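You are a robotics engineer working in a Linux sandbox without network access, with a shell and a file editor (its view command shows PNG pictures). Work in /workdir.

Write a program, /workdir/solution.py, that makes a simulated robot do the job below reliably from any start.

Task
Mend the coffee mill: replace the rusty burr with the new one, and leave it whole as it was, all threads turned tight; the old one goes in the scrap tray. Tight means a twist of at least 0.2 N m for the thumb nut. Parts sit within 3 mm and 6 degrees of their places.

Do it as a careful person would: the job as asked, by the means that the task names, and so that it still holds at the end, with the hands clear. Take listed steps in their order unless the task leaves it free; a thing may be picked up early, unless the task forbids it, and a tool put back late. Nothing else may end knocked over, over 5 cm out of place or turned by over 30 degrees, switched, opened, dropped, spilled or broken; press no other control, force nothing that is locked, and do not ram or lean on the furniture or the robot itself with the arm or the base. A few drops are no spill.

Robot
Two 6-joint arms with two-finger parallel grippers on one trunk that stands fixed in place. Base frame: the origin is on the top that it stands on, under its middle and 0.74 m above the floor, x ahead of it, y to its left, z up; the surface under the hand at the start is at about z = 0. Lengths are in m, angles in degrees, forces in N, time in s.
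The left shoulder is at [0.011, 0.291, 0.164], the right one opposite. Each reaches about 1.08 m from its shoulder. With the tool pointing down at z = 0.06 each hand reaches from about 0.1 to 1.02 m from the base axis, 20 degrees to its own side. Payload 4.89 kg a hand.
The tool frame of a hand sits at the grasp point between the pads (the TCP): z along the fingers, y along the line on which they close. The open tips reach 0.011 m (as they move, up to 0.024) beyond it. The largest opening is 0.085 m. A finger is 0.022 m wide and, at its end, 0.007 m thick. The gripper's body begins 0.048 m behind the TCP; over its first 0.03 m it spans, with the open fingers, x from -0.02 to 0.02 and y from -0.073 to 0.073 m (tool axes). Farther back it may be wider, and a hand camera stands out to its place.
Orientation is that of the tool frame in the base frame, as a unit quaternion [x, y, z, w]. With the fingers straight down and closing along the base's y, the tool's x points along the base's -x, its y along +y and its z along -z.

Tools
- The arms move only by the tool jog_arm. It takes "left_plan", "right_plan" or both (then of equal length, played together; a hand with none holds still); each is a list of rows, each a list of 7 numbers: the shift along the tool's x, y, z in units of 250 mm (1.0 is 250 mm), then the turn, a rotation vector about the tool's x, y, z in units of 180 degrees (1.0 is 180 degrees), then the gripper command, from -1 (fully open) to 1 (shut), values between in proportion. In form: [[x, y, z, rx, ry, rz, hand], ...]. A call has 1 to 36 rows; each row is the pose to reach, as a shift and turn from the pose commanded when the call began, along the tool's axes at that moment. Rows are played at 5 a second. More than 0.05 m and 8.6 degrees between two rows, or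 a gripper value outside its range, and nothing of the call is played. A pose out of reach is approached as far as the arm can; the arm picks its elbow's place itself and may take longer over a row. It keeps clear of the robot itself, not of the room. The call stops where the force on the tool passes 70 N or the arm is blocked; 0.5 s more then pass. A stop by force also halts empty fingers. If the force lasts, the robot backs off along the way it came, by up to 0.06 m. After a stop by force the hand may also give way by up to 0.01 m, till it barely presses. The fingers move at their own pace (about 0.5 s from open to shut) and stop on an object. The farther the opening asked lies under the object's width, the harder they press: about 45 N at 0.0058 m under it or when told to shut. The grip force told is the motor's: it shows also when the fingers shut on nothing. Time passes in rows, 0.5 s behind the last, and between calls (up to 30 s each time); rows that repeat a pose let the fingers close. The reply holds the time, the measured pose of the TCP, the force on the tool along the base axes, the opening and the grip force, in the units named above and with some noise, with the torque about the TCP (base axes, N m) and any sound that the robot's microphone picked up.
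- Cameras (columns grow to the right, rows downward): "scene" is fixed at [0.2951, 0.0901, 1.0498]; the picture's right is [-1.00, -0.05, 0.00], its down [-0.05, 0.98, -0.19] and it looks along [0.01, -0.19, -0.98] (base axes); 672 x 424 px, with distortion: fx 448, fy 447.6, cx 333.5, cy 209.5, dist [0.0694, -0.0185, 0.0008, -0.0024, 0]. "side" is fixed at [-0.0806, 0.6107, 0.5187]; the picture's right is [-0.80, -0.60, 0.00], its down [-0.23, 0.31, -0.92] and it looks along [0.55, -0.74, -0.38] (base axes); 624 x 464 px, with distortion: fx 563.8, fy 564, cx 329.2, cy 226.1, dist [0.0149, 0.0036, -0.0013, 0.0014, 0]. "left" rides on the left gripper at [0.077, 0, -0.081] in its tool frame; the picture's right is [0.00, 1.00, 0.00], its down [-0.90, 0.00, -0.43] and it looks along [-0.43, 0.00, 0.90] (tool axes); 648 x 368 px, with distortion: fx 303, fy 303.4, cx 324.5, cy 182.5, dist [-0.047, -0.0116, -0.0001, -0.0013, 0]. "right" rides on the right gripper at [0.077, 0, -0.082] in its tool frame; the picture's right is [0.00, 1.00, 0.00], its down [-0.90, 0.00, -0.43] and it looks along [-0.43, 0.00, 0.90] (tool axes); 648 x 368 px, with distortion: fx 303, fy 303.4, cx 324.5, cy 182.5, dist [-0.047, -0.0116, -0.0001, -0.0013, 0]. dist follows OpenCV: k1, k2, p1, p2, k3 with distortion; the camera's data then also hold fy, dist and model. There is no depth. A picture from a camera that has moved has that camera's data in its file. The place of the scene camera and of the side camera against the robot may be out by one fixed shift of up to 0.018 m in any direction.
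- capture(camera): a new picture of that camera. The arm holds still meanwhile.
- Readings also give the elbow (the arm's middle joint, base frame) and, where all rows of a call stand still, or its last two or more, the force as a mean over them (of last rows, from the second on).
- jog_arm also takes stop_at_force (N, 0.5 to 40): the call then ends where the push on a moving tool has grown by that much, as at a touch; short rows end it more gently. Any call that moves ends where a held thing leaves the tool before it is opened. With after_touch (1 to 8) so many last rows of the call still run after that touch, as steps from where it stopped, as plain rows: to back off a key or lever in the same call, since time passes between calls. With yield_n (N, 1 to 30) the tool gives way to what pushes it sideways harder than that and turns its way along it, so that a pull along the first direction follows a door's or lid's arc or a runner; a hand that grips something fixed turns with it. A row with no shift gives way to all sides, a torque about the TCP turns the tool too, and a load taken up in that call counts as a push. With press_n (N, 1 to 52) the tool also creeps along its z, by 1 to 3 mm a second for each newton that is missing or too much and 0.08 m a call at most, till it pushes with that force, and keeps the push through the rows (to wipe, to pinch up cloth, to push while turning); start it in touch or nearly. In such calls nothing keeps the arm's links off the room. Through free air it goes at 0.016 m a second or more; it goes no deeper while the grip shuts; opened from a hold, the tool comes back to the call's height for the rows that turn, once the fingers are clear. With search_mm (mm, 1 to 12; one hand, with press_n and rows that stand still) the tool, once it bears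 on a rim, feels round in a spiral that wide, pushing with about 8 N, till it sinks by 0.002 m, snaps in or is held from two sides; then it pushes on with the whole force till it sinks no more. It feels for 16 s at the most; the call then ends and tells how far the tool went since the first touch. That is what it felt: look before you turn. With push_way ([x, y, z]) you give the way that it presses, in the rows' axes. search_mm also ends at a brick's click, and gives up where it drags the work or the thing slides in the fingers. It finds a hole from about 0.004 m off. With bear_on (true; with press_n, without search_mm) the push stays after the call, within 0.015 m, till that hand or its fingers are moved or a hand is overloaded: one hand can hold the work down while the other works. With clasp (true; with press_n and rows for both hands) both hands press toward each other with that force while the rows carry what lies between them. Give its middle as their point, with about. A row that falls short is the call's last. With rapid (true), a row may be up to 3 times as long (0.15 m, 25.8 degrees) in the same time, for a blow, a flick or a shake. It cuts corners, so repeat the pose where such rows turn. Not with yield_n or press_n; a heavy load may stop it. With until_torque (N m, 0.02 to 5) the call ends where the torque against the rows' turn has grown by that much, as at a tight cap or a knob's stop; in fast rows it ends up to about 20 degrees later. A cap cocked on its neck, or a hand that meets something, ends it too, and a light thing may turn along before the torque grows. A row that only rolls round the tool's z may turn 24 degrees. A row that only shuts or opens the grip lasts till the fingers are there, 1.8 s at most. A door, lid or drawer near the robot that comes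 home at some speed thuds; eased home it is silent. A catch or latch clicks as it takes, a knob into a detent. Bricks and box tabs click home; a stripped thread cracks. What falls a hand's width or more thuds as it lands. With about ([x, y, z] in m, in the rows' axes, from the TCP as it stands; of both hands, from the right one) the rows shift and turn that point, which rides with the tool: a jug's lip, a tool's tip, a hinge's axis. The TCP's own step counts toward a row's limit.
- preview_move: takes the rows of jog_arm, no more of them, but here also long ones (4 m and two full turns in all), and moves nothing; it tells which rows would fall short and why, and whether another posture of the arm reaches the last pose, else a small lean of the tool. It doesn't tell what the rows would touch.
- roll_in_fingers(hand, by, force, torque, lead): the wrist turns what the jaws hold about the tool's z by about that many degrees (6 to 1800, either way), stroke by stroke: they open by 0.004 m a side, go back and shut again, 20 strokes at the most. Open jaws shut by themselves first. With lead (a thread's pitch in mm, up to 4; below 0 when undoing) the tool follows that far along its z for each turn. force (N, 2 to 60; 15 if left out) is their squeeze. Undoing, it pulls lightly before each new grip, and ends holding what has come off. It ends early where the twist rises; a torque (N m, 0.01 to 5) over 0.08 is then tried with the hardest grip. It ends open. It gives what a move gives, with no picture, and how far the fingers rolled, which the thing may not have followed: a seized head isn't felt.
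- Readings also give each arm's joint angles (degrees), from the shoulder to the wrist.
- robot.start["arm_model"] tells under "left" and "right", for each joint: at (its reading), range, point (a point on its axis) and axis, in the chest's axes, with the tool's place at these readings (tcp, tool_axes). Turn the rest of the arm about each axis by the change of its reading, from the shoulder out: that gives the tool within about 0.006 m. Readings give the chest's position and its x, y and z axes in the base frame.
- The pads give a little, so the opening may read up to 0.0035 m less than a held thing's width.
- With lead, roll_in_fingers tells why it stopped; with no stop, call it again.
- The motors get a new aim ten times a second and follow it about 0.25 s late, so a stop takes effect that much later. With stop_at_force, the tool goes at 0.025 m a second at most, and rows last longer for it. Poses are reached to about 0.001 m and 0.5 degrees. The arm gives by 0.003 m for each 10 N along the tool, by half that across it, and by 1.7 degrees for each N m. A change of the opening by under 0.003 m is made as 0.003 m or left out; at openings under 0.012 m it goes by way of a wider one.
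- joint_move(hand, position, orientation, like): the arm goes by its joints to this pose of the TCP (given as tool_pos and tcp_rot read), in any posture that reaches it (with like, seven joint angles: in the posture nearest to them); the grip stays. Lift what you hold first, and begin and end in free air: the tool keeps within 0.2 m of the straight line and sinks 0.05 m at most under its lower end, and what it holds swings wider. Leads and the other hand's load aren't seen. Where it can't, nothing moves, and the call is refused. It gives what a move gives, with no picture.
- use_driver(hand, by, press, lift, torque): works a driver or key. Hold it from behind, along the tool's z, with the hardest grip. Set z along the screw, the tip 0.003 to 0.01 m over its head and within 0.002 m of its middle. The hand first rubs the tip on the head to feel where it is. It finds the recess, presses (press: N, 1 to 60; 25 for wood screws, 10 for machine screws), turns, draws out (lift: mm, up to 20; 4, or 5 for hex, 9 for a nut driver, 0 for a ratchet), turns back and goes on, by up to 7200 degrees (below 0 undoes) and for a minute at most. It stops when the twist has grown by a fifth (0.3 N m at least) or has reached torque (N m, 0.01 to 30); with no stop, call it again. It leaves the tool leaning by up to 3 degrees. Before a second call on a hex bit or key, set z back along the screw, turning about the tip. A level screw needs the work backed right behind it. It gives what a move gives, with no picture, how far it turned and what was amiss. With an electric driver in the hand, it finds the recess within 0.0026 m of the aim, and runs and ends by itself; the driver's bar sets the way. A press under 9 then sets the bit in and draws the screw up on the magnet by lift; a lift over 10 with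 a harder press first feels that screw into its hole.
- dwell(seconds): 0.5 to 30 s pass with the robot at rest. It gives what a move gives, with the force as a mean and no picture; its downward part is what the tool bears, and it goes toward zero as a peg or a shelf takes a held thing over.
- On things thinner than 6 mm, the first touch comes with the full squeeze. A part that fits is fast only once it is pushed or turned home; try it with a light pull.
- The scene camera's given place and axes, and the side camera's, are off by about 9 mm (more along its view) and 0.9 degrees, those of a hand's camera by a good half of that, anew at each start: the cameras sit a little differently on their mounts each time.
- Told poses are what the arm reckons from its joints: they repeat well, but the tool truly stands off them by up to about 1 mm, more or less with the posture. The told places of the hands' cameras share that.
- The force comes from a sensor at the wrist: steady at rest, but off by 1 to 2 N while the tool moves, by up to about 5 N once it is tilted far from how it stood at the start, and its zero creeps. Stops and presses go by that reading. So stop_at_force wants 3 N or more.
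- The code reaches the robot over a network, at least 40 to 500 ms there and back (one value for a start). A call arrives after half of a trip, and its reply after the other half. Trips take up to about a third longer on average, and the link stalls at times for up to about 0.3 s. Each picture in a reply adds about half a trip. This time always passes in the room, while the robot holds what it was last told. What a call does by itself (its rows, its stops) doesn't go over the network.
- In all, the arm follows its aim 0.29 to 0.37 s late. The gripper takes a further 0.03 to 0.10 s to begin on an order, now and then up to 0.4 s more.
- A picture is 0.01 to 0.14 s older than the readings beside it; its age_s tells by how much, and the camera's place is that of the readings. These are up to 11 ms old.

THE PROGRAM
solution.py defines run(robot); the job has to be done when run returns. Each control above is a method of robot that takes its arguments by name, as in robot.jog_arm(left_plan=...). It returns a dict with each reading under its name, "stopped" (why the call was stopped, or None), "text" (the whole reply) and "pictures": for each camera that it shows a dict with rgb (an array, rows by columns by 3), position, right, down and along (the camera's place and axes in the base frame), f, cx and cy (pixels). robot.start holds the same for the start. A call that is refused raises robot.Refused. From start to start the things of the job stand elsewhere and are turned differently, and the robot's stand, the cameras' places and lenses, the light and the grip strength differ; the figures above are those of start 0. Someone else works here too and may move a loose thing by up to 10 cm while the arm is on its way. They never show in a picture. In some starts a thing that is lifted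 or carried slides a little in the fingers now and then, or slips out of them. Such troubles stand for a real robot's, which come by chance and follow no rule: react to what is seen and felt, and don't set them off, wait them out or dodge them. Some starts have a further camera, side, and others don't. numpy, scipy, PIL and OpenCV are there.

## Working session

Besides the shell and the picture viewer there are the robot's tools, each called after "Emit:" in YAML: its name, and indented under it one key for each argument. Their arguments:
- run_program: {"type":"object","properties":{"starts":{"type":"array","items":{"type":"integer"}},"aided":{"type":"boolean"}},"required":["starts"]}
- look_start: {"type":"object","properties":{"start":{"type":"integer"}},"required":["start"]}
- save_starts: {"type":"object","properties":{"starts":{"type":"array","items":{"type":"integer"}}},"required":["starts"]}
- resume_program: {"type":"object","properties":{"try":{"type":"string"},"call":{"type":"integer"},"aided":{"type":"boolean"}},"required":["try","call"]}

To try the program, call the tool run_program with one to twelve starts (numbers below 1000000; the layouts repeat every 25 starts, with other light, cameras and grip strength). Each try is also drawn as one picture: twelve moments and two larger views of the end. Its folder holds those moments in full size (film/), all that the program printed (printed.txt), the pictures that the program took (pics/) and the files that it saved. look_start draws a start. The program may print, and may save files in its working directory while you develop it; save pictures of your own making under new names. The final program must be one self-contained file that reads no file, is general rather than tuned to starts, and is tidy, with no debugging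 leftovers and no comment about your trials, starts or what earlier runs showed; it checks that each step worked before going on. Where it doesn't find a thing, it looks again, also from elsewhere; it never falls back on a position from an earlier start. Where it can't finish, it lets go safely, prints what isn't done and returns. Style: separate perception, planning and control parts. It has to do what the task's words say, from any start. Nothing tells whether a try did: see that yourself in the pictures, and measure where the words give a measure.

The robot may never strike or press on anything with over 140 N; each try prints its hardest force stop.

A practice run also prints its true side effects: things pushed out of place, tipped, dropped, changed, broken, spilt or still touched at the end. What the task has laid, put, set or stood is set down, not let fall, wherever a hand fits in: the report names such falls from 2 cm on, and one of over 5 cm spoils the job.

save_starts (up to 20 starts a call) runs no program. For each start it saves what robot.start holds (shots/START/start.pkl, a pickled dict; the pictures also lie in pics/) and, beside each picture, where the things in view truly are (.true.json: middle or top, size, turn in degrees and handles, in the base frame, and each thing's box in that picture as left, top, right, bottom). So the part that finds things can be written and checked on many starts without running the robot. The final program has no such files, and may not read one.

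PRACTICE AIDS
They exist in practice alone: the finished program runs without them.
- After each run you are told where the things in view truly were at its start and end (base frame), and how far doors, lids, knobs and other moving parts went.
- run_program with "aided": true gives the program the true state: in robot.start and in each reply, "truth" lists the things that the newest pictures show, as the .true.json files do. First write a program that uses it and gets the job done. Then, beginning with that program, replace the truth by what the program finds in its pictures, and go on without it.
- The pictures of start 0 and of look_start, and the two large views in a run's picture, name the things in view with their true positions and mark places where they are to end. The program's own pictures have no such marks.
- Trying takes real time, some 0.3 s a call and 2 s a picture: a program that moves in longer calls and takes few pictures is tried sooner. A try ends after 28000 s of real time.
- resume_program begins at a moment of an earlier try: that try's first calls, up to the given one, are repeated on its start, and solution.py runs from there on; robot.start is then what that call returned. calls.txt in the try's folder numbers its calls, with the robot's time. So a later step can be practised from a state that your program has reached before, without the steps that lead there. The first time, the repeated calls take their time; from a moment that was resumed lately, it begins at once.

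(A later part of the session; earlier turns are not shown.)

```bash
cd /workdir && cat src/e_job.py
```

```text
# ======================================================================================
# The job
# ======================================================================================

SURVEY = (Pose((0.36, 0.15, 0.40), tool_axes(0, 12)), Pose((0.29, -0.20, 0.38), tool_axes(0, 15)))
SEARCH_POINTS = ((0.30, -0.10), (0.25, -0.35), (0.25, 0.20), (0.48, -0.35), (0.50, 0.10),
                 (0.10, -0.10), (0.40, 0.42))
# The tool's yaw, lean, height and set-back for the views that calibrate the camera.
MILL_VIEWS = ((40, 0, 0.26, 0.02), (-20, 20, 0.30, -0.03), (-80, 0, 0.24, 0), (-140, 0, 0.25, 0.02))


class Worker:
    """Finding, taking and setting down things. Each skill looks first and checks its result."""

    TRIES = 8
    FAIR_GRIP = 0.2
    HOVER = Planner.HOVER

    def __init__(self, robot):
        self.observer = Observer()
        self.world, self.stack = self.observer.world, self.observer.stack
        self.hand, self.idle_hand = Hand(robot, "left"), Hand(robot, "right")
        self.planner = Planner(robot.start, self.world, [self.hand, self.idle_hand])
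        self.view = None
        self.missing = None

    def attempt(self, step, *arguments):
        """Do a step; after a setback find out how things stand and do it again."""
        for tries_left in reversed(range(self.TRIES)):
            try:
                self.take_stock()
                return step(*arguments)
            except Setback as setback:
                if not tries_left:
                    raise
                print(f"Trying again: {setback}.")

    def take_stock(self):
        """Find the thing that was dropped or was not where it should have been."""
        hand = self.hand
        if hand.dropped:
            thing, hand.dropped = hand.dropped, None
            self.missing = thing
            self.world[thing] = standing(*(hand.pose @ hand.hold).p[:2])
            hand.set_opening(hand.grip.opening)
            self.rise()
            if gap(self.world[thing], self.world[BOX]) < 0.03:
                views = list(self.look_round(BOX, self.world[BOX].p + thing.seat * UP, (0.26, 0.3)))
                if views and self.observer.find_on_shaft(views, thing):
                    self.missing = None
        if self.missing:
            self.rise()
            self.hunt(self.missing)
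            self.missing = None

    def lose(self, thing, what_happened):
        self.missing = thing
        raise Setback(f"the {thing.name} {what_happened}")

    # ---- moving and looking ----------------------------------------------------------

    def go_to_best(self, poses, opening, merits=None):
        """Go to the best of the poses; give its index."""
        hand = self.hand
        if merits is None:
            merits = self.planner.rate(hand, poses, opening)
        index, path = self.planner.choose(hand, poses, merits, opening)
        if hand.follow(path, None if hand.load else opening):
            raise Setback("the arm was stopped on its way")
        return index

    def rise(self):
        """Go straight up until the hand and its load are clear of everything."""
        hand = self.hand
        poses = [hand.pose.raised(height) for height in np.arange(0, 0.16, 0.01)]
        room = self.planner.check(hand, poses, hand.opening)[0]
        clear = int(np.argmax(np.minimum(room, 0.015)))
        if clear:
            hand.slide(poses[clear], force=15)

    def look_round(self, thing, point, heights):
        """Views of a point from up to three sides."""
        hand, eyes = self.hand, []
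        for _ in range(3):
            poses, merits = self.planner.viewpoints(hand, point, heights, eyes,
                                                    self.observer.company(thing))
            try:
                self.go_to_best(poses, hand.opening if hand.load else MAX_OPENING, merits)
            except NoWay:
                return
            self.view = hand.look()
            eyes.append(self.view.camera.p)
            self.observer.refresh(self.view, but=self.observer.company(thing))
            yield self.view

    def hunt(self, thing):
        """Look for a thing from several sides, first where it was last seen, then all over."""
        lead = self.observer.company(thing)[0]
        far, near = (0.36,), (0.14, 0.22, 0.3, 0.36)

        def shows(point, heights):
            views = self.look_round(thing, point + 0.02 * UP, np.add(heights, 0.6 * point[2]))
            if lead not in GRIPS:
                return any(self.observer.find([view], thing) for view in views)
            views, least = list(views), Observer.LIKELY if heights is near else Observer.FAINT
            return len(views) > 1 and self.observer.find_fallen(views, thing, least)

        places = [(standing(*point).p, far) for point in SEARCH_POINTS]
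        if lead in self.world:
            places.insert(0, (self.world[lead].p, near if lead in GRIPS else far))
        for point, heights in places:
            if shows(point, heights):
                seen_closely = heights is near and gap(self.world[lead], Pose(point)) < 0.05
                if lead not in GRIPS or seen_closely or shows(self.world[lead].p, near):
                    return
        raise Trouble(f"the {thing.name} is nowhere to be seen")

    def spot(self, thing, least=Observer.DIM):
        """Take a picture from where the hand is; tell whether it shows the thing."""
        self.view = self.hand.look()
        self.observer.refresh(self.view, but=self.observer.company(thing))
        return self.observer.find([self.view], thing, least)

    def confirm(self, thing, tolerance):
        """See that a thing is still within tolerance of where it was, and measure it anew."""
        before = self.world[thing]
        if not self.spot(thing):
            self.lose(thing, "did not show where it was expected")
        now = self.world[thing]
        if gap(before, now) > tolerance or abs(wrap(before.yaw - now.yaw)) > 15:
            self.rise()
            raise Setback(f"the {thing.name} has moved")

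    # ---- taking and setting down -----------------------------------------------------

    def is_upright(self, thing):
        return thing in self.stack or thing in self.world and self.world[thing].tilt < 1

    def grip_pose(self, thing, grip):
        return (level(self.world[thing]) if thing in self.stack else self.world[thing]) @ grip.tool

    def way_out(self, thing, grip):
        """The shift that takes the open fingers off a part."""
        if thing in self.stack:
            return UP * {NUT: 0.045, CRANK: 0.045, COVER: 0.06}.get(thing, 0.125)
        return self.HOVER * (UP if grip in GRIPS[thing] else -self.grip_pose(thing, grip).R[:, 2])

    def reach_round(self, thing, grips, merits=None):
        """Bring the open fingers round a part; give the grip that was chosen."""
        hand = self.hand
        upright = self.is_upright(thing)
        if merits is None:
            merits = self.planner.rate_grips(hand, thing, level(self.world[thing]), grips)
        hovers = [self.grip_pose(thing, g).shifted(self.way_out(thing, g)) for g in grips]
        grip = grips[self.go_to_best(hovers, grips[0].opening, merits)]
        self.planner.failed_grips.append(self.grip_pose(thing, grip))
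        if upright:
            self.confirm(thing, 0.012)
        goal = self.grip_pose(thing, grip)
        hover = goal.shifted(self.way_out(thing, grip))
        if gap(hover, hand.pose) > 0.002 or not thing.is_round:
            hand.slide(hover)
        if hand.slide(goal, 0.005, force=6, rest=2) and hand.pose.p[2] > goal.p[2] + 0.0015:
            hand.slide(hover, 0.01)
            self.lose(thing, "could not be reached: the fingers met something")
        if upright:
            self.confirm(thing, 0.005)
            miss = self.grip_pose(thing, grip).p - self.view.tool.p
            if np.linalg.norm(miss) > 0.001:
                hand.slide(hand.pose.shifted(0.8 * miss))
        self.planner.failed_grips.pop()
        return grip

    def pick(self, thing, grips, merits=None):
        hand = self.hand
        grip = self.reach_round(thing, grips, merits)
        hand.set_opening(0.0)
        if abs(hand.opening - grip.width) > max(0.0025, grip.play * grip.width):
            self.planner.failed_grips.append(hand.pose)
            hand.set_opening(grip.opening)
            hand.slide(hand.pose.shifted(self.way_out(thing, grip)), 0.005, force=15)
            self.lose(thing, "did not sit between the fingers as it should")
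        self.take_up(thing, grip)

    def take_up(self, thing, grip):
        """Lift the gripped part clear of where it was."""
        hand = self.hand
        away = (self.way_out(thing, grip) + self.HOVER * UP) / 2
        pose = self.grip_pose(thing, grip) @ grip.tool.inverse()
        del self.world[thing]
        hand.load, hand.grip, hand.hold = thing, grip, hand.measured.inverse() @ pose
        hand.hold.p[1] = grip.tool.inverse().p[1]
        if thing in self.stack:
            self.stack.remove(thing)
        if is_on_mill(pose):
            self.lift_off_shaft()
        else:
            hand.slide(hand.pose.shifted(away), 0.015)

    def lift_off_shaft(self):
        hand = self.hand
        for _ in range(5):
            rest = SHAFT_TOP + 0.004 - (hand.pose @ hand.hold).apply(hand.load.corners)[:, 2].min()
            if rest <= 0 or not hand.slide(hand.pose.raised(rest), 0.005, force=10):
                hand.slide(hand.pose.raised(0.018), 0.015)
                return
        raise Trouble(f"the {hand.load.name} sticks on the shaft")

    def measure_load(self):
        """Note it if the last picture shows that the held part has slid in the fingers."""
        hand = self.hand
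        hold, corners = self.observer.find_load(self.view) or hand.hold, hand.load.corners
        if np.linalg.norm(hold.apply(corners) - hand.hold.apply(corners), axis=1).mean() > 0.002:
            hand.hold = hold

    def carry_over(self, places, merits, lift=HOVER):
        """Bring the load to lift above the best of the places; give that place."""
        hovers = [place.raised(lift) @ self.hand.hold.inverse() for place in places]
        return places[self.go_to_best(hovers, self.hand.opening, merits)]

    def carry_to(self, target, touching, lift=HOVER):
        """Bring the load to lift above the target, a round one turned as suits the arm."""
        hand = self.hand
        turns = range(0, 360, 15) if hand.load.is_round else (0,)
        places = [target @ standing(0, 0, yaw) for yaw in turns]
        poses = [place @ hand.hold.inverse() for place in places]
        merits = self.planner.rate(hand, poses, hand.grip.opening, touching, lift)
        if hand.load in (HOPPER, COVER):
            merits[1:] *= 0.5
        return self.carry_over(places, merits, lift)

    def let_go(self, place):
        hand = self.hand
        self.world[hand.load], hand.load = place, None
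        hand.set_opening(hand.grip.opening)

    def lower_to(self, place):
        """Lower the load on to a level surface."""
        hand = self.hand
        self.measure_load()
        goal = place @ hand.hold.inverse()
        hand.slide(goal.raised(0.03))
        for _ in range(3):
            before = hand.pose.p[2]
            hand.slide(goal.raised(-0.003), 0.004, force=7 if hand.load is HOPPER else 4)
            if hand.pose.p[2] < goal.p[2] + 0.003 or hand.pose.p[2] > before - 0.002:
                break
        if hand.measured.p[2] > goal.p[2] + 0.01:
            hand.slide(goal.raised(self.HOVER))
            self.planner.bad_spots.append(place)
            raise Setback(f"the {hand.load.name} met something on its way down")

    def leave(self, place):
        """Let go of the load, draw back and see where it has come to rest."""
        hand, thing = self.hand, self.hand.load
        self.let_go(place)
        hand.slide(hand.pose.shifted(self.way_out(thing, hand.grip)), 0.015, rest=1)
        if not (self.is_upright(thing) and self.spot(thing)):
            self.missing = thing
            self.take_stock()

    def park(self, liking=1.0):
        """Set the load down on a free spot of the table."""
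        hand = self.hand
        place = self.carry_over(*self.planner.parking(hand, hand.load, hand.grip, liking))
        self.view = hand.look()
        self.observer.refresh(self.view)
        self.lower_to(place)
        self.leave(place)

    def take(self, thing, liking=1.0, least=FAIR_GRIP):
        """Pick a part up by a proper grip of at least some merit, else by a makeshift one."""
        hand, merits = self.hand, np.zeros(1)
        if self.is_upright(thing):
            merits = liking * self.planner.rate_grips(hand, thing, level(self.world[thing]))
        if thing not in self.stack and merits.max() < least:
            grip = self.planner.makeshift_grip(hand, thing)
            if grip:
                return self.pick(thing, [grip], np.ones(1))
        if not merits.any():
            raise NoWay(f"no grip reaches the {thing.name}")
        return self.pick(thing, GRIPS[thing], merits)

    def free_and_take(self, thing, liking=1.0, least=FAIR_GRIP):
        """Pick a part up; if the hand cannot get at it, move its nearest neighbour away first."""
        try:
            self.take(thing, liking, least)
        except NoWay:
            loose = GRIPS.keys() - {thing, *self.stack}
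            gaps = {t: gap(self.world[t], self.world[thing]) for t in loose}
            if min(gaps.values(), default=1.0) > 0.15:
                raise
            self.take(min(gaps, key=gaps.get))
            self.park()
            self.take(thing, liking, least)

    def fetch(self, thing, liking=1.0):
        """Get a part into a proper grip, first standing it up within easy reach if need be."""
        for tries in range(self.TRIES):
            if not self.hand.load:
                self.free_and_take(thing, liking, self.FAIR_GRIP / 5 ** tries)
            if self.hand.grip in GRIPS[thing]:
                return
            self.park(liking)
        raise Trouble(f"the {thing.name} cannot be brought into a proper grip")

    def set_aside(self, thing):
        """Stand a part on a free spot of the table."""
        for _ in range(self.TRIES):
            if self.is_upright(thing) and self.planner.elbow_room(thing) > 0.012:
                return
            if not self.hand.load:
                self.free_and_take(thing)
            self.park()
        raise Trouble(f"the {thing.name} cannot be stood on the table")

    def withdraw(self):
        """Set down whatever is held, and lift the open hand clear."""
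        hand = self.hand
        if hand.load:
            with suppress(Trouble):
                self.rise()
                self.park()
        with suppress(Trouble):
            if hand.load:
                hand.slide(hand.pose.raised(-hand.pose.p[2]), 0.005, force=7)
                self.let_go(hand.pose @ hand.hold)
        hand.set_opening(max(hand.asked, min(hand.opening + 0.008, MAX_OPENING)))
        self.rise()
        with suppress(Trouble):
            self.go_to_best([hand.pose.raised(max(0.0, 0.34 - hand.pose.p[2]))], hand.asked)


class Repair(Worker):
    """The steps of the repair. Each can be begun anew from wherever a setback has left it."""

    TIGHT = 0.36        # N m on the thumb nut, well over the 0.2 that is asked
    SWING = 166.0       # how far the wrist rolls each way
    CRANK_DRAG = 5.0    # about how far the nut takes the crank along as it comes down on it

    def __init__(self, robot):
        super().__init__(robot)
        self.crank_yaw = 0.0    # which way the crank pointed at first, against the box
        self.nut_is_tight = False

    def steps(self):
        upper = (HOPPER, COVER, CRANK)
        return [("find the things", self.survey),
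                ("take the thumb nut off", self.undo_nut),
                *[(f"take the {t.name} off", self.set_aside, t) for t in reversed(upper)],
                ("put the rusty burr in the scrap tray", self.scrap_old_burr),
                *[(f"put the {t.name} on", self.put_on, t) for t in (NEW_BURR, *upper)],
                ("turn the thumb nut tight", self.do_up_nut),
                ("look the work over", self.look_over)]

    # ---- looking the work over -------------------------------------------------------

    def survey(self):
        """Fold the right arm away, find the things and calibrate the left camera on the mill."""
        self.hand.follow(line(self.hand.pose, SURVEY[0]), MAX_OPENING)
        views = [self.hand.look()]
        if self.idle_hand.follow(self.planner.arms["right"].fold(self.idle_hand.pose)):
            raise Setback("the right arm did not fold away")
        self.go_to_best(SURVEY[1:], MAX_OPENING)
        views.append(self.hand.look())
        if not any(self.observer.find([view], BOX) for view in reversed(views)):
            self.missing = BOX
        views += self.attempt(self.calibrate)
        for view in views:
            view.mount = self.hand.mount
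        for thing in (LEAFLET, TRAY, NEW_BURR):
            if not self.observer.find(views, thing):
                self.attempt(self.hunt, thing)

    def calibrate(self):
        views, sightings = [], []
        for yaw, lean, height, back in MILL_VIEWS:
            R = tool_axes(yaw, lean)
            place = self.world[BOX].p + height * UP - back * R[:, 0]
            self.go_to_best([Pose(place, R)], MAX_OPENING)
            views.append(self.hand.look())
            sightings.append(self.observer.sight_mill(views[-1]))
            if not sightings[-1]:
                self.lose(BOX, "did not show where it was expected")
        mount = self.observer.calibrate(views, sightings)
        if not mount:
            self.lose(BOX, "does not stand alike in all views")
        self.hand.mount = mount
        self.crank_yaw = self.world[CRANK].yaw - self.world[BOX].yaw
        return views

    def look_over(self):
        """See that the rusty burr is still in the tray."""
        if not self.hand.load:
            self.hunt(TRAY)
            if not self.observer.find([self.view], OLD_BURR):
                self.hunt(OLD_BURR)
        self.scrap_old_burr()

    # ---- the parts on the shaft ------------------------------------------------------

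    def home(self, thing):
        """The pose in which a part goes on to the mill."""
        yaw = self.crank_yaw + self.CRANK_DRAG if thing is CRANK else 0.0
        return self.world[BOX] @ standing(0, 0, yaw, thing.seat)

    def old_burr_is_scrapped(self):
        if OLD_BURR not in self.world:
            return False
        in_tray = self.world[TRAY].inverse() @ self.world[OLD_BURR]
        return np.all(np.abs(in_tray.apply(OLD_BURR.corners.mean(axis=0))) < (0.048, 0.038, 0.028))

    def scrap_old_burr(self):
        if self.old_burr_is_scrapped():
            return
        self.fetch(OLD_BURR)
        turned = self.carry_to(self.world[TRAY].raised(TRAY_FLOOR), [TRAY]).R
        self.confirm(TRAY, 0.012)
        place = Pose(self.world[TRAY].p + TRAY_FLOOR * UP, turned)
        self.lower_to(place)
        self.leave(place)
        if not self.observer.find([self.view], TRAY):
            self.lose(TRAY, "did not show where it was expected")
        if not self.old_burr_is_scrapped():
            raise Setback("the rusty burr is not in the tray")

    def bring_over_shaft(self, thing):
        """Hold a part true over the shaft; give the tool's pose that would seat it."""
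        hand = self.hand
        fits = self.planner.rate_grips(hand, thing, self.home(thing))
        fits /= max(fits.max(), 1e-6)
        self.fetch(thing, {CRANK: fits, NEW_BURR: 1.0}.get(thing, 0.6 + 0.4 * fits))
        before = self.home(thing)
        place = self.carry_to(before, self.observer.company(BOX), SHAFT_TOP + 0.022 - thing.seat)
        if thing is not HOPPER:
            self.confirm(BOX, 0.012)
        elif self.spot(BOX, Observer.SURE) and gap(before, self.home(thing)) > 0.012:
            raise Setback("the mill box has moved")
        self.measure_load()
        return self.home(thing) @ before.inverse() @ place @ hand.hold.inverse()

    def work_down(self, height):
        """Lower the load, feeling for its way where it catches; tell whether it rests at height."""
        hand, in_vain = self.hand, 0
        for _ in range(12):
            before = hand.pose.p[2]
            hand.slide(hand.pose.raised(height - 0.005 - before), 0.004,
                       force=7 if hand.load is HOPPER else 5)
            caught = hand.pose.p[2]
            if caught < height + 0.0025 or in_vain == 2:
                break
            if caught > before - 0.008:
                hand.feel_for_hole()
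                in_vain += hand.pose.p[2] > caught - 0.002
        return abs(hand.measured.p[2] - height) < 0.0035

    def put_on(self, thing):
        """Slide a part down the shaft on to its seat."""
        hand = self.hand
        if thing in self.stack:
            return
        seated = self.bring_over_shaft(thing)
        entry = seated.raised(SHAFT_TOP - thing.seat)
        hand.slide(entry.raised(0.006), 0.01, rest=2)
        if not self.work_down(seated.p[2]):
            self.lift_off_shaft()
            self.park()
            self.lose(BOX, f"did not take the {thing.name} down to its seat")
        self.let_go(self.home(thing))
        self.stack.append(thing)
        hand.slide(hand.pose.raised(0.02), 0.005, force=10)
        hand.slide(hand.pose.raised(entry.p[2] + 0.025 - hand.pose.p[2]), rest=1)
        if not self.spot(thing):
            self.lose(thing, "did not show on the mill")

    def crank_error(self):
        return wrap(self.world[CRANK].yaw - self.world[BOX].yaw - self.crank_yaw)

    def aim_crank(self, aim, tolerance):
        """Bring the loose crank to aim degrees from where it pointed at first."""
        for _ in range(10):
            if abs(self.crank_error() - aim) < tolerance:
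                return
            self.turn_crank(aim)
        raise Setback("the crank does not follow the fingers")

    def turn_crank(self, aim):
        """Lead the crank by its knob toward the aim, by a short arc at most."""
        hand = self.hand
        grip = self.reach_round(CRANK, KNOB_GRIPS)
        hand.set_opening(grip.width)
        angle = float(np.clip(aim - self.crank_error(), -24, 24))
        shaft = standing(*self.world[BOX].p[:2])
        hand.follow([shaft @ standing(0, 0, part) @ shaft.inverse() @ hand.pose
                     for part in np.linspace(0, angle, 9)[1:]], stop_at_force=10)
        self.world.update(moved({CRANK: self.world[CRANK]}, 0, 0, 0, angle))
        hand.set_opening(grip.opening)
        hand.slide(hand.pose.raised(0.05), rest=1)
        self.confirm(CRANK, 0.012)

    # ---- the thumb nut ---------------------------------------------------------------

    def on_nut(self, height):
        """The TCP's place for the nut at this height."""
        return self.world[BOX].p + GRIPS[NUT][0].tool.p + height * UP

    def stroke(self, angle, opening=0.024, **options):
        """Roll the open hand back, then turn the nut by angle; give its height over its seat."""
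        hand, height = self.hand, self.world[NUT].p[2]
        hand.roll(hand.wrist_roll + angle / 2, 0.038, self.on_nut(height))
        begin = hand.wrist_roll
        end = self.on_nut(height + angle / 360 * THREAD_PITCH)
        hand.roll(begin - angle / 2, opening, end, **options)
        if hand.opening < 0.025:
            self.feel_for_nut()
        felt = 0.7 * (hand.measured.p - self.on_nut(height))
        self.world.update(moved({t: self.world[t] for t in self.observer.company(BOX)}, *felt[:2]))
        height += (hand.wrist_roll - begin) / 360 * THREAD_PITCH
        self.world[NUT] = self.home(NUT).raised(np.clip(height - NUT.seat, 0, THREAD_LENGTH))
        return height - NUT.seat

    def feel_for_nut(self):
        """If the fingers shut on nothing, either the mill has moved or the nut is off it."""
        self.hand.set_opening(0.016)
        if self.hand.opening < 0.021:
            self.leave_nut()
            self.confirm(BOX, 0.005)
            self.stack.remove(NUT)
            self.world[NUT] = self.world[BOX]
            self.lose(NUT, "is not on the shaft")

    def nut_is_free(self):
        """Pull lightly on the gripped nut; tell whether it comes along."""
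        hand = self.hand
        before, low = hand.pose, hand.measured.p[2]
        held_back = hand.slide(before.raised(0.006), 0.0015, force=8)
        if not held_back and hand.measured.p[2] > low + 0.002:
            return True
        hand.slide(before)
        return False

    def loosen_nut(self):
        """Break the nut loose with the hardest grip; give the grip that was chosen."""
        grip = self.reach_round(NUT, GRIPS[NUT])
        self.nut_is_tight = False
        self.stroke(100, 0.0, step=8)
        return grip

    def undo_nut(self):
        hand = self.hand
        if NUT in self.stack:
            grip = self.loosen_nut()
            for _ in range(14):
                if self.stroke(2 * self.SWING) > THREAD_LENGTH + 0.0003:
                    hand.set_opening(0.0)
                    if self.nut_is_free():
                        break
            else:
                raise Trouble("the thumb nut does not come off")
            self.world[NUT] = hand.measured @ grip.tool.inverse()
            self.take_up(NUT, grip)
        self.set_aside(NUT)

    def start_nut(self):
        """Set the nut on the shaft and turn it until the thread holds it."""
        hand = self.hand
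        self.fetch(NUT)
        self.view = hand.look()
        self.measure_load()
        self.bring_over_shaft(NUT)
        hand.roll(hand.wrist_roll - self.SWING, hand.asked)
        first_thread = self.home(NUT).raised(THREAD_LENGTH)
        entry = hand.pose.shifted(first_thread.p - (hand.pose @ hand.hold).p)
        hand.slide(entry.raised(0.009), 0.01, rest=2)
        hand.slide(entry.raised(-0.003), 0.002, force=4)
        if hand.measured.p[2] > min(entry.p[2], self.on_nut(first_thread.p[2])[2]) + 0.0015:
            hand.feel_for_hole()
        axis = [float(v) for v in hand.hold.p * [1, 1, 0]]
        hand.roll(2 * self.SWING, hand.asked, press_n=4, until_torque=0.15, about=axis)
        if self.nut_is_free():
            self.lift_off_shaft()
            self.park()
            self.lose(BOX, "did not take the thumb nut on its thread")
        self.let_go(first_thread.raised(-THREAD_PITCH))
        self.stack.append(NUT)

    def run_nut_down(self):
        """Turn the nut with a light grip; tell whether it has come to bear on the crank."""
        for _ in range(12):
            over_seat = self.stroke(-2 * self.SWING, until_torque=0.12)
            if over_seat < 0.001 and self.hand.reading["stopped"]:
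                return True
        return False

    def tighten_nut(self):
        """Turn the nut in small steps with the hardest grip; tell whether it has become tight."""
        hand = self.hand
        hand.roll(min(hand.wrist_roll, 0), 0.038, self.on_nut(NUT.seat))
        hand.stand_still()
        zero = hand.twist
        hand.set_opening(0.0)
        for _ in range(30):
            hand.roll(4, 0.0)
            if hand.twist - zero > self.TIGHT:
                return True
        return False

    def leave_nut(self):
        self.hand.set_opening(0.046)
        self.hand.slide(self.hand.pose.raised(0.05), rest=1)

    def screw_nut_home(self):
        """With the fingers round the nut: run it down, tighten it and see where the crank ends."""
        if not self.run_nut_down():
            self.leave_nut()
            self.undo_nut()
            raise Setback("the thumb nut did not run down its thread")
        self.nut_is_tight = self.tighten_nut()
        self.leave_nut()
        self.confirm(CRANK, 0.012)

    def do_up_nut(self):
        """Screw the nut on and tighten it; do it over if it takes the crank too far along."""
        if NUT not in self.stack:
            if not self.hand.load:
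                self.aim_crank(self.CRANK_DRAG, 4)
            self.start_nut()
            self.screw_nut_home()
        for tolerance in (3, 3, 4, 5, 5):
            if self.nut_is_tight and abs(self.crank_error()) < tolerance:
                return
            self.loosen_nut()
            self.leave_nut()
            self.aim_crank(0.7, 1.5)
            self.reach_round(NUT, GRIPS[NUT])
            self.screw_nut_home()
        raise Trouble("the thumb nut does not get tight with the crank in its place")


def run(robot):
    repair = Repair(robot)
    steps = repair.steps()
    try:
        while steps:
            repair.attempt(*steps[0][1:])
            steps.pop(0)
        print("The mill is mended.")
    except Exception as trouble:
        print(f"Stopped: {trouble}. Not done: {'; '.join(step[0] for step in steps)}.")
    with suppress(Trouble):
        repair.withdraw()
```

```bash
cd /workdir && cat src/c_planning.py src/d_control.py
```

```text
# ======================================================================================
# Planning
# ======================================================================================

def ball_row(a, b, radius, count):
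    """Balls (x, y, z, radius) along the line from a to b; a and b may be rows of points."""
    a, b = np.asarray(a, float)[..., None, :], np.asarray(b, float)[..., None, :]
    centres = a + (b - a) * np.linspace(0, 1, count)[:, None]
    return np.concatenate([centres, np.full(centres.shape[:-1] + (1,), radius)], axis=-1)


MAST = np.vstack([ball_row((0, 0, 0.02), (0, 0, 0.08), 0.055, 3),
                  ball_row((0.05, 0, 0.11), (-0.12, 0, 0.11), 0.035, 6),
                  ball_row((0, 0, 0.11), (-0.165, 0, 0.77), 0.03, 20),
                  ball_row((-0.11, -0.06, 0.89), (-0.11, 0.06, 0.89), 0.07, 3)])


def gripper_balls(opening):
    """Balls in the tool's frame that cover the gripper and its camera, but for the fingers."""
    balls = [(0, 0, -0.072, 0.026), (0, 0, -0.110, 0.042), (0, 0, -0.145, 0.042),
             (0.085, 0, -0.095, 0.032), (0.06, 0, -0.13, 0.025)]
    for s in (-1, 1):
        balls += [(0, s * (opening / 2 + 0.020), tip_reach(opening) - 0.052, 0.018),
                  (0, s * 0.028, -0.070, 0.024), (0, s * 0.055, -0.068, 0.020)]
    return np.array(balls)


def finger_balls(opening):
    finger = [(x, 0.004, back, 0.0048) for x in (-0.007, 0.007) for back in (0.004, 0.013)]
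    return np.array([(x, s * (opening / 2 + y), tip_reach(opening) - back, radius) for s in (-1, 1)
                     for x, y, back, radius in finger + [(0, 0.007, 0.028, 0.013)]])


class Kinematics:
    """One arm in its elbow-up posture: joint angles and link places for poses of the tool."""

    UPPER_ARM, FOREARM, WRIST_LINK, HAND = 0.425, 0.392, 0.100, 0.242
    SHOULDER_OFFSET, WRIST_OFFSET = 0.138, 0.134

    def __init__(self, start, side):
        model = start["arm_model"][side]
        self.base = np.array(start["chest position"]) + model["point"][0]
        self.inward = 1.0 if side == "right" else -1.0
        self.limits = np.delete(np.array(model["range"]), 2, axis=0)

    def solve(self, poses):
        """Joint angles (nan where out of reach) and balls that cover the links, per pose."""
        p, R = np.array([a.p for a in poses]), np.array([a.R for a in poses])
        x, z = R[:, :, 0], R[:, :, 2]
        wrist = p - self.HAND * z
        d = wrist - self.base
        with np.errstate(invalid="ignore"):
            heading = (np.arctan2(d[:, 1], d[:, 0])
                       - np.arcsin(self.inward * self.WRIST_OFFSET / np.hypot(d[:, 0], d[:, 1])))
            ahead = np.stack([np.cos(heading), np.sin(heading), 0 * heading], 1)
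            left = np.cross(UP, ahead)
            link = unit(np.cross(z, left))
            knuckle = wrist - self.WRIST_LINK * link
            out, high = np.sum((knuckle - self.base) * ahead, 1), knuckle[:, 2] - self.base[2]
            bend = np.arccos((out ** 2 + high ** 2 - self.UPPER_ARM ** 2 - self.FOREARM ** 2)
                             / (2 * self.UPPER_ARM * self.FOREARM))
            bend[np.sum(d * ahead, 1) < 0.09] = np.nan
            flex = np.arccos(self.inward * np.sum(z * left, 1))
        lift = np.arctan2(out, high) - np.arctan2(self.FOREARM * np.sin(bend),
                                                  self.UPPER_ARM + self.FOREARM * np.cos(bend))
        dip = np.arctan2(-link[:, 2], np.sum(link * ahead, 1))
        roll = self.inward * np.arctan2(np.sum(np.cross(x, link) * z, 1), -np.sum(x * link, 1))
        joints = np.degrees(np.stack([self.inward * heading, lift, bend, lift + bend - dip,
                                      flex, roll], 1))
        side = self.inward * left
        base = self.base + 0 * side
        elbow = base + self.UPPER_ARM * (np.sin(lift)[:, None] * ahead + np.cos(lift)[:, None] * UP)
        offset = self.SHOULDER_OFFSET * side
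        cuff = knuckle - self.WRIST_OFFSET * side
        balls = np.concatenate([
            ball_row(base * [1, 1, 0], base, 0.072, 4),
            ball_row(base, base + offset, 0.068, 4),
            ball_row(base + offset, elbow + offset, 0.055, 10),
            ball_row(elbow + offset, elbow, 0.068, 4),
            ball_row(elbow, cuff, 0.046, 10),
            ball_row(cuff - 0.015 * side, knuckle, 0.046, 4),
            ball_row(knuckle - 0.02 * link, wrist, 0.046, 4),
            ball_row(wrist - 0.02 * z, wrist + 0.07 * z, 0.046, 3)], axis=1)
        return joints, balls

    def slack(self, joints):
        """Degrees left to the nearest joint limit or to a stretched elbow or wrist."""
        low, high = self.limits.T.copy()
        low[2], low[4], high[4] = 20.0, 15.0, 165.0
        return np.nan_to_num(np.minimum(joints - low, high - joints).min(axis=1), nan=-1.0)

    def fold(self, pose):
        """The way from an upright pose to one over the base, with the shoulder off the work."""
        heading, roll = self.inward * self.solve([pose])[0][0, [0, 5]]
        now = np.array([*(turn(z=-heading) @ (pose.p - self.base)), heading, roll])
        end = np.array([0.14, self.inward * self.WRIST_OFFSET, 0.46, self.inward * 72.0, 0.0])
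        count = int(np.ceil(np.linalg.norm((end - now) / [0.035, 0.035, 0.035, 5.0, 4.0]))) + 2
        return [Pose(self.base + turn(z=s[3]) @ s[:3], tool_axes(s[3] - s[4]))
                for s in np.linspace(now, end, count + 1)[1:]]


def split_axes(R):
    """The tool's yaw and the lean (a rotation vector about its own x and y) that remains."""
    yaw = Pose(R=R @ FINGERS_DOWN).yaw
    return yaw, rotation_vector(tool_axes(yaw).T @ R)


def line(start, goal, step=0.04, winding=0):
    """Poses from just after start to goal; winding adds whole turns about the vertical."""
    (yaw0, lean0), (yaw1, lean1) = split_axes(start.R), split_axes(goal.R)
    swing = wrap(yaw1 - yaw0) + 360.0 * winding
    angle = np.hypot(swing, np.linalg.norm(lean1 - lean0))
    count = max(1, int(np.ceil(max(np.linalg.norm(goal.p - start.p) / step, angle / 7.5))))
    return [Pose(start.p + s * (goal.p - start.p),
                 tool_axes(yaw0 + s * swing) @ turn(*(lean0 + s * (lean1 - lean0))))
            for s in np.arange(1, count + 1) / count]


@dataclass(eq=False)
class Grip:
    """A way to hold a part: the tool's pose in the part's frame, and the fingers' openings."""
    tool: Pose
    width: float
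    opening: float
    rest: Pose = field(default_factory=Pose)    # how the part lies when it is set down
    play: float = 0.0                           # by what share the width may turn out otherwise


def pinches(height, width, opening, leans=(0,), yaws=range(0, 360, 15), frame=Pose()):
    """Grips across the z axis of a frame on the part, with pads that come down to height."""
    grips = []
    for yaw, lean in itertools.product(yaws, leans):
        R = tool_axes(yaw, lean)
        pad = R @ [0, 0, tip_reach(width) - 0.005]
        below_pad = PAD_HALF_WIDTH * abs(R[2, 0]) + 0.005 * abs(R[2, 2])
        grips.append(Grip(frame @ Pose(UP * (height + below_pad) - pad, R), width, opening))
    return grips


def corner_grips(height, width, opening, radii=(0.0,), leans=(41.0,)):
    """Leaning grips with the pads' lower corners; they keep the hand's body away from the shaft."""
    grips = []
    for yaw, radius, lean in itertools.product(range(0, 360, 15), radii, leans):
        R = tool_axes(yaw, lean)
        corner = R @ [-np.sign(lean) * PAD_HALF_WIDTH, radius, tip_reach(width)]
        grips.append(Grip(Pose(UP * height - corner, R), width, opening))
    return grips


def going_round(thing, grips):
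    """Those of the grips in which the open fingers are clear of the part."""
    balls = finger_balls(grips[0].opening)
    return [grip for grip in grips
            if all(np.all(solid.distance(grip.tool.apply(balls[:, :3])) > balls[:, 3])
                   for solid in thing.solids)]


KNOB = Pose((KNOB_X, 0, 0))
RIM = (-0.0405, 0.0405)
ALL_ROUND = range(-175, 180, 10)
ALONG_BAR = (70, 90, 110, 250, 270, 290)

# The proper grips, with which a part comes off the shaft and goes on to it.
GRIPS = {NUT: pinches(0.002, 0.027, 0.046),
         CRANK: pinches(0.002, 0.026, 0.046, yaws=(0, 180)),
         COVER: pinches(0.0205, 0.024, 0.044),
         HOPPER: corner_grips(0.0388, 0.0053, 0.015, RIM),
         OLD_BURR: corner_grips(0.0015, 0.0365, 0.042),
         NEW_BURR: corner_grips(0.0015, 0.0365, 0.042)}
KNOB_GRIPS = pinches(0.017, 0.027, 0.05, frame=KNOB)
# Kinds of grip for a part that has fallen over or stands where no proper grip reaches it.
MAKESHIFT_GRIPS = {
    NUT: [pinches(0.002, 0.027, 0.041, ALL_ROUND)],
    CRANK: [pinches(0.002, 0.026, 0.04, range(-30, 31, 15), (0, 180)),
            pinches(-0.007, 0.014, 0.028, ALL_ROUND, (0, 180), Pose(0.007 * UP, turn(x=90))),
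            going_round(CRANK, pinches(0.0125, 0.026, 0.04, ALL_ROUND, ALONG_BAR, KNOB))],
    COVER: [pinches(0.0205, 0.024, 0.04, range(-45, 46, 15)),
            pinches(-0.0065, 0.074, MAX_OPENING, range(-75, 76, 10), frame=Pose(R=turn(y=180)))],
    HOPPER: [corner_grips(0.0388, 0.0053, 0.017, RIM, (-54, -41, -28, 28, 41, 54)),
             pinches(0.002, 0.056, 0.072, range(85, 276, 10))],
    OLD_BURR: [pinches(0.001, 0.0365, 0.05, ALL_ROUND)],
    NEW_BURR: [pinches(0.001, 0.0365, 0.05, ALL_ROUND)]}
# The size of a part, or of the crank's knob, that is small enough to be gripped from any side.
LUMPS = {NUT: 0.027, CRANK: 0.032, OLD_BURR: 0.036, NEW_BURR: 0.036}
# The tilts from which a part that is let go tips on to its foot, and on to its side.
TILTS = {NUT: (30, 90), CRANK: (20, 100), COVER: (50, 145), HOPPER: (20, 95),
         OLD_BURR: (30, 120), NEW_BURR: (30, 120)}


def ease(R):
    """How well the hand fits over a level surface with the tool's axes R, from 0 to 1."""
    camera_up, skew, fingers_up = np.degrees(np.arcsin(np.clip(R[2], -1, 1)))
    return ramp(fingers_up, -10, -50) * ramp(camera_up, -55, -15) * ramp(abs(skew), 40, 0)


def rightings(thing, R, grips):
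    """The grips that bring a part with axes R nearer to standing, each with what it gains."""
    safe, on_side = TILTS[thing]
    gains = {tilt: 1 - 0.4 * tilt / safe for tilt in range(0, safe + 1, 10)}
    if Pose(R=R).tilt > on_side + 25:
        gains[on_side] = 0.3
    options = []
    for grip in grips:
        axis = grip.tool.R[:, 1] if thing.is_round else unit(KNOB.p)
        rests = [(turn(*(s * tilt * axis)), gains[tilt]) for tilt in gains for s in (-1, 1)]
        merits = [gain * ease(rest @ grip.tool.R) for rest, gain in rests]
        rest = thing.resting(rests[np.argmax(merits)][0])
        options.append((max(merits) * ease(R @ grip.tool.R), replace(grip, rest=rest, play=0.15)))
    return options


def makeshift_moves(thing, R):
    """Kinds of grip on a part with axes R that right it or at least move it, with their gains."""
    def shifts(grips, play):
        return [(0.01 * ease(R @ grip.tool.R), replace(grip, rest=thing.resting(R), play=play))
                for grip in grips]

    kinds = []
    for grips in MAKESHIFT_GRIPS[thing]:
        grips = [grip for grip in grips if ease(R @ grip.tool.R)]
        kinds.append(rightings(thing, R, grips) + shifts(grips, 0.15))
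    if thing in LUMPS:
        width, middle = LUMPS[thing], Pose(PATCHES[thing][1], R.T)
        grips = pinches(-0.007, width, width + 0.014, range(-40, 41, 20), frame=middle)
        kinds.append(shifts(going_round(thing, grips), 0.35))
    return [[option for option in kind if option[0]] for kind in kinds if kind]


def is_on_mill(pose):
    return pose.p[2] > BOX_TOP - 0.01


class Planner:
    """Chooses poses and routes that keep an arm and its load clear of everything known."""

    GOOD, LEAST = 0.025, 0.004
    HOVER = 0.06
    BACK_OFF = Pose(-HOVER * UP)
    EASY_REACH = 0.48

    def __init__(self, start, world, hands):
        self.world, self.hands = world, hands
        self.arms = {hand.side: Kinematics(start, hand.side) for hand in hands}
        self.bad_spots, self.failed_grips = [], []

    def body(self, side, poses, opening):
        """Per pose: the joint angles and the balls of the links, the gripper and the fingers."""
        p, R = np.array([a.p for a in poses]), np.array([a.R for a in poses])

        def placed(balls):
            result = np.repeat(balls[None], len(poses), axis=0)
            result[..., :3] = balls[:, :3] @ R.transpose(0, 2, 1) + p[:, None]
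            return result

        return (*self.arms[side].solve(poses), placed(gripper_balls(opening)),
                placed(finger_balls(opening)))

    def robot_balls(self, hand):
        """The mast and the other arm."""
        other = next(h for h in self.hands if h is not hand)
        parts = self.body(other.side, [other.pose], other.opening)[1:]
        balls = np.vstack([MAST] + [part[0] for part in parts])
        return balls[np.isfinite(balls).all(axis=1)]

    def distance(self, balls, ignore=()):
        """The distance of each ball from the nearest thing; the tray's walls always count."""
        nearest = np.full(balls.shape[:-1], 0.2)
        for thing, pose in self.world.items():
            if thing in ignore and thing is not TRAY:
                continue
            local = pose.inverse().apply(balls[..., :3])
            near = np.all((local > thing.corners.min(0) - 0.15)
                          & (local < thing.corners.max(0) + 0.15), axis=-1)
            for solid in TRAY_WALLS if thing in ignore else thing.solids:
                away = solid.distance(local[near]) - balls[near][:, 3]
                nearest[near] = np.minimum(nearest[near], away)
        return nearest

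    def far_limit(self):
        """How far ahead the room is known to be free: the leaflet stands before the wall."""
        if LEAFLET not in self.world:
            return np.inf
        return self.world[LEAFLET].apply(LEAFLET.corners)[:, 0].max() + 0.03

    def check(self, hand, poses, opening, touching=()):
        """Clearance and joint angles at each pose.

        Naming things in touching means close work: the hand and its load may come up to
        those things and to the table, and the fingers need little room elsewhere.
        """
        def apart(a, b):
            between = np.linalg.norm(a[:, :, None, :3] - b[:, None, :, :3], axis=-1)
            return (between - a[:, :, None, 3] - b[:, None, :, 3]).min(axis=(1, 2))

        def over_table(balls):
            return (balls[..., 2] - balls[..., 3]).min(axis=1)

        joints, links, gripper, tips = self.body(hand.side, poses, opening)
        moving = np.concatenate([links[:, 5:], gripper], axis=1)
        off_table = np.sign(over_table(tips) + 0.0015)
        if hand.load:
            points = np.array([(pose @ hand.hold).apply(hand.load.corners[::3]) for pose in poses])
            tips = np.concatenate([tips, np.insert(points, 3, 0.001, axis=-1)], axis=1)
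        robot = self.robot_balls(hand)[None]
        rooms = [self.distance(links[:, 5:]).min(axis=1),
< truncated lines 306-323 >
...minimum(slack, self.arms[hand.side].slack(joints))
        return ramp(room, self.LEAST, 0.035) * ramp(slack, 0, 25)

    def choose(self, hand, poses, merits, opening):
        """The index of the best pose that has a clear way to it, and that way."""
        joints = self.arms[hand.side].solve([hand.pose, *poses])[0]
        travel = np.nan_to_num(np.abs(joints[1:] - joints[0])).max(axis=1)
        merits = merits * (1 - travel / 800)
        for _ in range(10):
            best = int(np.argmax(merits))
            if merits[best] <= 0:
                break
            path = self.route(hand, poses[best], opening)
            if path:
                return best, path
            alike = np.nan_to_num(np.abs(joints[1:] - joints[best + 1])).max(axis=1) < 25
            merits = merits * np.where(alike, 0.3, 1.0)
            merits[best] = 0
        raise NoWay(f"the {hand.side} arm has no clear way")

    def route(self, hand, goal, opening):
        """The first roomy way to goal, else the roomiest that is clear; or None."""
        start, best, best_room = hand.pose, None, -1.0
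        ends = self.check(hand, [start, goal], opening)[0]
        for path in self.ways(start, goal, self.arms[hand.side].base):
            joints = self.arms[hand.side].solve([start] + path)[0]
            if not np.all(np.abs(np.diff(joints, axis=0)) < 60):
                continue
            room = self.check(hand, path, opening)[0]
            for end, end_room in zip((start, goal), ends):
                near = [np.linalg.norm(a.p - end.p) < 0.06 or gap(a, end) < 0.01 for a in path]
                if -0.01 < end_room < self.GOOD:
                    room[np.array(near) & (room >= end_room - 0.001)] = self.GOOD
            if room.min() >= self.GOOD:
                return path
            if room.min() > best_room:
                best, best_room = path, room.min()
        return best if best_room >= self.LEAST else None

    def ways(self, start, goal, base):
        """Ways to goal: straight, then over the things, then also drawn toward an easy reach."""
        def eased(pose, pull):
            out = (pose.apply(-Kinematics.HAND * UP) - base) * [1, 1, 0]
            return pose.shifted(pull * (self.EASY_REACH * unit(out) - out))

        windings, lowest = (0, 1, -1), max(start.p[2], goal.p[2])
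        heights = [lowest] + [z for z in (0.22, 0.27, 0.33, 0.41) if z > lowest + 0.02]
        detours = ((0.0, 0.0), (0.5, 0.0), (0.0, 0.08), (0.5, 0.16), (1.0, 0.08))
        for winding in windings:
            yield line(start, goal, winding=winding)
        for (pull, bow), height, winding in itertools.product(detours, heights, windings):
            a, b = start.raised(height - start.p[2]), goal.raised(height - goal.p[2])
            across = [a] + line(a, b, 0.025 if pull or bow else 0.04, winding)
            ahead = bow * np.sin(np.linspace(0, np.pi, len(across)))
            stations = [start, *(eased(pose, pull).shifted((x, 0, 0))
                                 for pose, x in zip(across, ahead)), goal]
            yield [pose for u, v in zip(stations, stations[1:]) for pose in line(u, v, 0.041)
                   if not (np.allclose(u.p, v.p) and np.allclose(u.R, v.R))] or [goal]

    def free_spots(self, hand, thing):
        """Poses on the table for a part, best first: roomy, near the mill and within easy reach."""
        feet = [pose.apply(t.corners)[:, :2] for t, pose in self.world.items()]
        feet += [arm.base[None, :2] for arm in self.arms.values()]
        table = cv2.convexHull(np.vstack(feet).astype(np.float32))
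        mill, base = self.world[BOX], self.arms[hand.side].base
        yaws = (0,) if thing.is_round else range(0, 360, 45)
        spots = [standing(x, y, yaw) for x in np.arange(0.14, 0.57, 0.03)
                 for y in np.arange(-0.36, 0.37, 0.03) for yaw in yaws
                 if cv2.pointPolygonTest(table, (x, y), True) > 0
                 and all(gap(standing(x, y), bad) > 0.1 for bad in self.bad_spots)]

        def room_at(points, ignore):
            return self.distance(np.insert(points, 3, 0.0, axis=-1), ignore).min(axis=1)

        points = np.array([spot.apply(thing.corners[::5]) for spot in spots])
        room = room_at(points, [thing])
        on_mill = [t for t, pose in self.world.items() if gap(pose, mill) < 0.01]
        tracks = np.array([np.linspace(mill.p, spot.p, 8) for spot in spots])
        reach = np.array([np.linalg.norm((spot.p - base)[:2]) for spot in spots])
        cost = (np.array([gap(spot, mill) for spot in spots]) + 6 * np.maximum(0.06 - room, 0)
                + 0.1 * ramp(room_at(tracks, [thing, *on_mill]), 0.05, 0.0)
                + 4 * np.maximum(np.abs(reach - self.EASY_REACH) - 0.12, 0)
                + 2 * np.maximum(0.16 - points[..., 0].min(axis=1), 0))
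        if NEW_BURR in self.world and NEW_BURR not in (thing, *on_mill):
            cost += [3 * max(0.2 - gap(spot, self.world[NEW_BURR]), 0) for spot in spots]
        return [spots[i] for i in np.argsort(cost) if room[i] > 0.02]

    def parking(self, hand, thing, grip, liking=1.0):
        """Poses in which a part can be set down from a grip and taken up again, with merits.

        liking says how welcome each proper grip is for taking it up again.
        """
        spots = self.free_spots(hand, thing)[:30 if thing.is_round else 200]
        if not spots:
            raise NoWay(f"there is no room for the {thing.name}")
        turns = range(0, 360, 20) if thing.is_round else (-grip.rest.yaw,)
        places = [spot @ standing(0, 0, yaw) @ grip.rest for spot in spots for yaw in turns]

        def rate(tool, lift=self.HOVER):
            return self.rate(hand, [place @ tool for place in places], grip.opening, [thing], lift)

        merits = rate(grip.tool) * np.repeat(np.linspace(1.0, 0.7, len(spots)), len(turns))
        if grip in GRIPS[thing]:
            return places, merits
        if grip.rest.tilt > TILTS[thing][0] + 1:
            moves = sum(makeshift_moves(thing, grip.rest.R), [])
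            next_time = rate(max(moves, key=lambda move: move[0])[1].tool)
        else:
            next_time = np.repeat([np.max(liking * self.rate_grips(hand, thing, spot))
                                   for spot in spots], len(turns))
        return places, merits * rate(grip.tool @ self.BACK_OFF, 0.0) * (0.03 + next_time)

    def rate_grips(self, hand, thing, pose, grips=None):
        """How well each grip, by default each proper one, lifts a part clear from this pose."""
        grips = grips or GRIPS[thing]
        poses = [pose @ grip.tool for grip in grips]
        lift = max(SHAFT_TOP + 0.022 - pose.p[2], 0.05) if is_on_mill(pose) else self.HOVER
        touching = [thing] + [t for t, place in self.world.items()
                              if gap(place, pose) < (0.09 if t is TRAY else 0.005)]
        merits = self.rate(hand, poses, grips[0].opening, touching, lift)
        for bad in self.failed_grips:
            alike = [gap(a, bad) < 0.02 and np.sum(a.R * bad.R) > 2.5 for a in poses]
            merits *= np.where(alike, 0.2, 1.0)
        return merits

    def makeshift_grip(self, hand, thing):
        """The grip that best brings a part toward standing within easy reach; or None."""
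        pose, options = self.world[thing], []
        for kind in makeshift_moves(thing, pose.R):
            gains, grips = zip(*kind)
            options += zip(gains * self.rate_grips(hand, thing, pose, grips), grips)
        grips = [grip for merit, grip in sorted(options, key=lambda option: -option[0]) if merit]
        for grip in grips[:6] + grips[6::max(1, len(grips) // 12)]:
            hover = pose @ grip.tool @ self.BACK_OFF
            if self.route(hand, hover, grip.opening) and self.parking(hand, thing, grip)[1].any():
                return grip
        return None

    def elbow_room(self, thing):
        """How far a part is from the nearest other thing."""
        points = self.world[thing].apply(thing.corners)
        return self.distance(np.insert(points, 3, 0.0, axis=-1), [thing]).min()

    def viewpoints(self, hand, point, heights, eyes, sought):
        """Poses whose camera has a clear view of a point from beside the eyes, and their merits."""
        poses = []
        for height, yaw in itertools.product(heights, range(0, 360, 20)):
            R = turn(z=yaw) @ hand.pose.R if hand.load else tool_axes(yaw)
            camera = Pose(height * UP, R) @ hand.mount
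            aim = camera.p + camera.R[:, 2] * (point[2] - camera.p[2]) / camera.R[2, 2]
            poses.append(Pose(height * UP + point - aim, R))
        places = np.array([(pose @ hand.mount).p for pose in poses])
        merits = self.rate(hand, poses, hand.opening if hand.load else MAX_OPENING)
        merits *= ramp(places[:, 2], 0.7, 0.2)
        for eye in eyes:
            parallax = np.linalg.norm(unit(places - point) - unit(eye - point), axis=1)
            merits *= ramp(parallax, 0, 0.65)
        for thing, pose in self.world.items():
            back = pose.inverse()
            for solid in thing.solids if thing not in sought else ():
                entry = solid.entry(back.apply(point + 0.03 * UP), back.apply(places), 0.0)
                merits *= np.where(entry > 1, 1.0, 0.3)
        return poses, merits
# ======================================================================================
# Control
# ======================================================================================

def grip_command(opening):
    return float(np.clip(1 - 2 * opening / MAX_OPENING, -1, 1))


class Hand:
    """One arm with its gripper and camera. It keeps track of the pose last commanded."""

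    ROLL_STEP, ROLL_SHIFT = 23.6, 0.001     # the most that a rolling row turns and shifts

    def __init__(self, robot, side):
        self.robot, self.side = robot, side
        self.reading = robot.start
        self.pose = self.measured
        self.asked = self.opening
        self.load = None
        self.grip = None
        self.hold = None
        self.dropped = None
        picture = robot.start["pictures"].get(side) or self.picture()
        self.told_mount = self.mount = self.pose.inverse() @ camera_pose(picture)

    @property
    def measured(self):
        return Pose(self.reading[f"{self.side}_tool_pos"],
                    Rotation.from_quat(self.reading[f"{self.side}_tcp_rot"]).as_matrix())

    @property
    def opening(self):
        return float(np.clip(self.reading[f"{self.side}_gripper_width"], 0, MAX_OPENING))

    @property
    def force(self):
        return np.array(self.reading[f"{self.side}_wrist_force"], float)

    @property
    def twist(self):
        return float(self.reading[f"{self.side}_ft_torque"][2])

    @property
    def wrist_roll(self):
        """The last joint's angle, growing as the downward tool turns anticlockwise from above."""
        angle = self.reading[f"{self.side}_joint angles"][-1]
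        return angle if self.side == "left" else -angle

    def picture(self):
        return self.robot.capture(camera=self.side)["pictures"][self.side]

    def look(self):
        picture = self.picture()
        tool = camera_pose(picture) @ self.told_mount.inverse()
        view = View(picture, tool, self.mount, self.opening)
        if self.load:
            view.load = {self.load: tool @ self.hold}
        return view

    def jog(self, rows, **options):
        """Play rows of (shift, rotation vector, opening); tell whether the call was stopped."""
        plan = [[float(v) for v in (*np.divide(shift, 0.25), *np.divide(angles, 180.0),
                                    grip_command(opening))] for shift, angles, opening in rows]
        try:
            self.reading = self.robot.jog_arm(**{f"{self.side}_plan": plan}, **options)
        except self.robot.Refused as refusal:
            raise Setback(f"a move was refused ({refusal})") from refusal
        shift, angles, self.asked = rows[-1]
        aim, now = self.pose @ Pose(shift, turn(*angles)), self.measured
        miss = aim.inverse() @ now
        miss_angles = rotation_vector(miss.R)
        stopped = bool(self.reading["stopped"])
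        if (stopped or "press_n" in options or "out of reach" in self.reading["text"]
                or np.linalg.norm(miss.p) > 0.012 or np.linalg.norm(miss_angles) > 5):
            self.pose = now
        elif len(rows) > 2 and plan[-1] == plan[-3] and np.linalg.norm(shift) > 0.004:
            self.pose = aim @ Pose(0.4 * miss.p, turn(*(0.4 * miss_angles)))
        else:
            self.pose = aim
        if self.load and self.opening < 0.5 * self.grip.width:
            self.dropped, self.load = self.load, None
            raise Setback(f"the {self.dropped.name} slipped from the fingers")
        return stopped

    def follow(self, poses, opening=None, rest=2, **options):
        """Go through the poses and rest on the last; tell whether the move was stopped."""
        opening = self.asked if opening is None else opening
        poses = list(poses) + [poses[-1]] * rest
        while poses:
            rows, origin = [], self.pose.inverse()
            while poses and len(rows) < 36:
                step = origin @ poses[0]
                angles = rotation_vector(step.R)
                if rows and np.linalg.norm(angles) > 170:
                    break
                rows.append((step.p, angles, opening))
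                goal = poses.pop(0)
            if self.jog(rows, **options) or np.linalg.norm(goal.p - self.pose.p) > 0.004:
                return True
        return False

    def slide(self, goal, step=0.02, force=None, rest=0):
        """Go straight to goal, or until the push grows by force; tell whether it was stopped."""
        options = {"stop_at_force": force} if force else {}
        return self.follow(line(self.pose, goal, step), rest=rest, **options)

    def set_opening(self, opening):
        self.jog([((0, 0, 0), (0, 0, 0), opening)])

    def stand_still(self):
        """Let the free hand come to rest, and go on from where it truly is."""
        self.jog([((0, 0, 0), (0, 0, 0), self.asked)] * 2)
        self.pose = self.measured

    def roll(self, angle, opening, place=None, step=ROLL_STEP, **options):
        """Set the fingers, then roll about the tool's z while the TCP goes to place."""
        shift = np.zeros(3) if place is None else self.pose.inverse().apply(place)
        count = int(np.ceil(max(1, abs(angle) / step, np.linalg.norm(shift) / self.ROLL_SHIFT)))
        first = 0 if opening != self.asked else 1
        return self.jog([(shift * k / count, (0, 0, angle * k / count), opening)
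                         for k in range(first, count + 1)], **options)

    def feel_for_hole(self):
        """Spiral about with a light downward push until the load sinks."""
        way = [float(v) for v in self.pose.R.T @ -UP]
        self.jog([((0, 0, 0), (0, 0, 0), self.asked)] * 3, press_n=4, search_mm=4, push_way=way)
```

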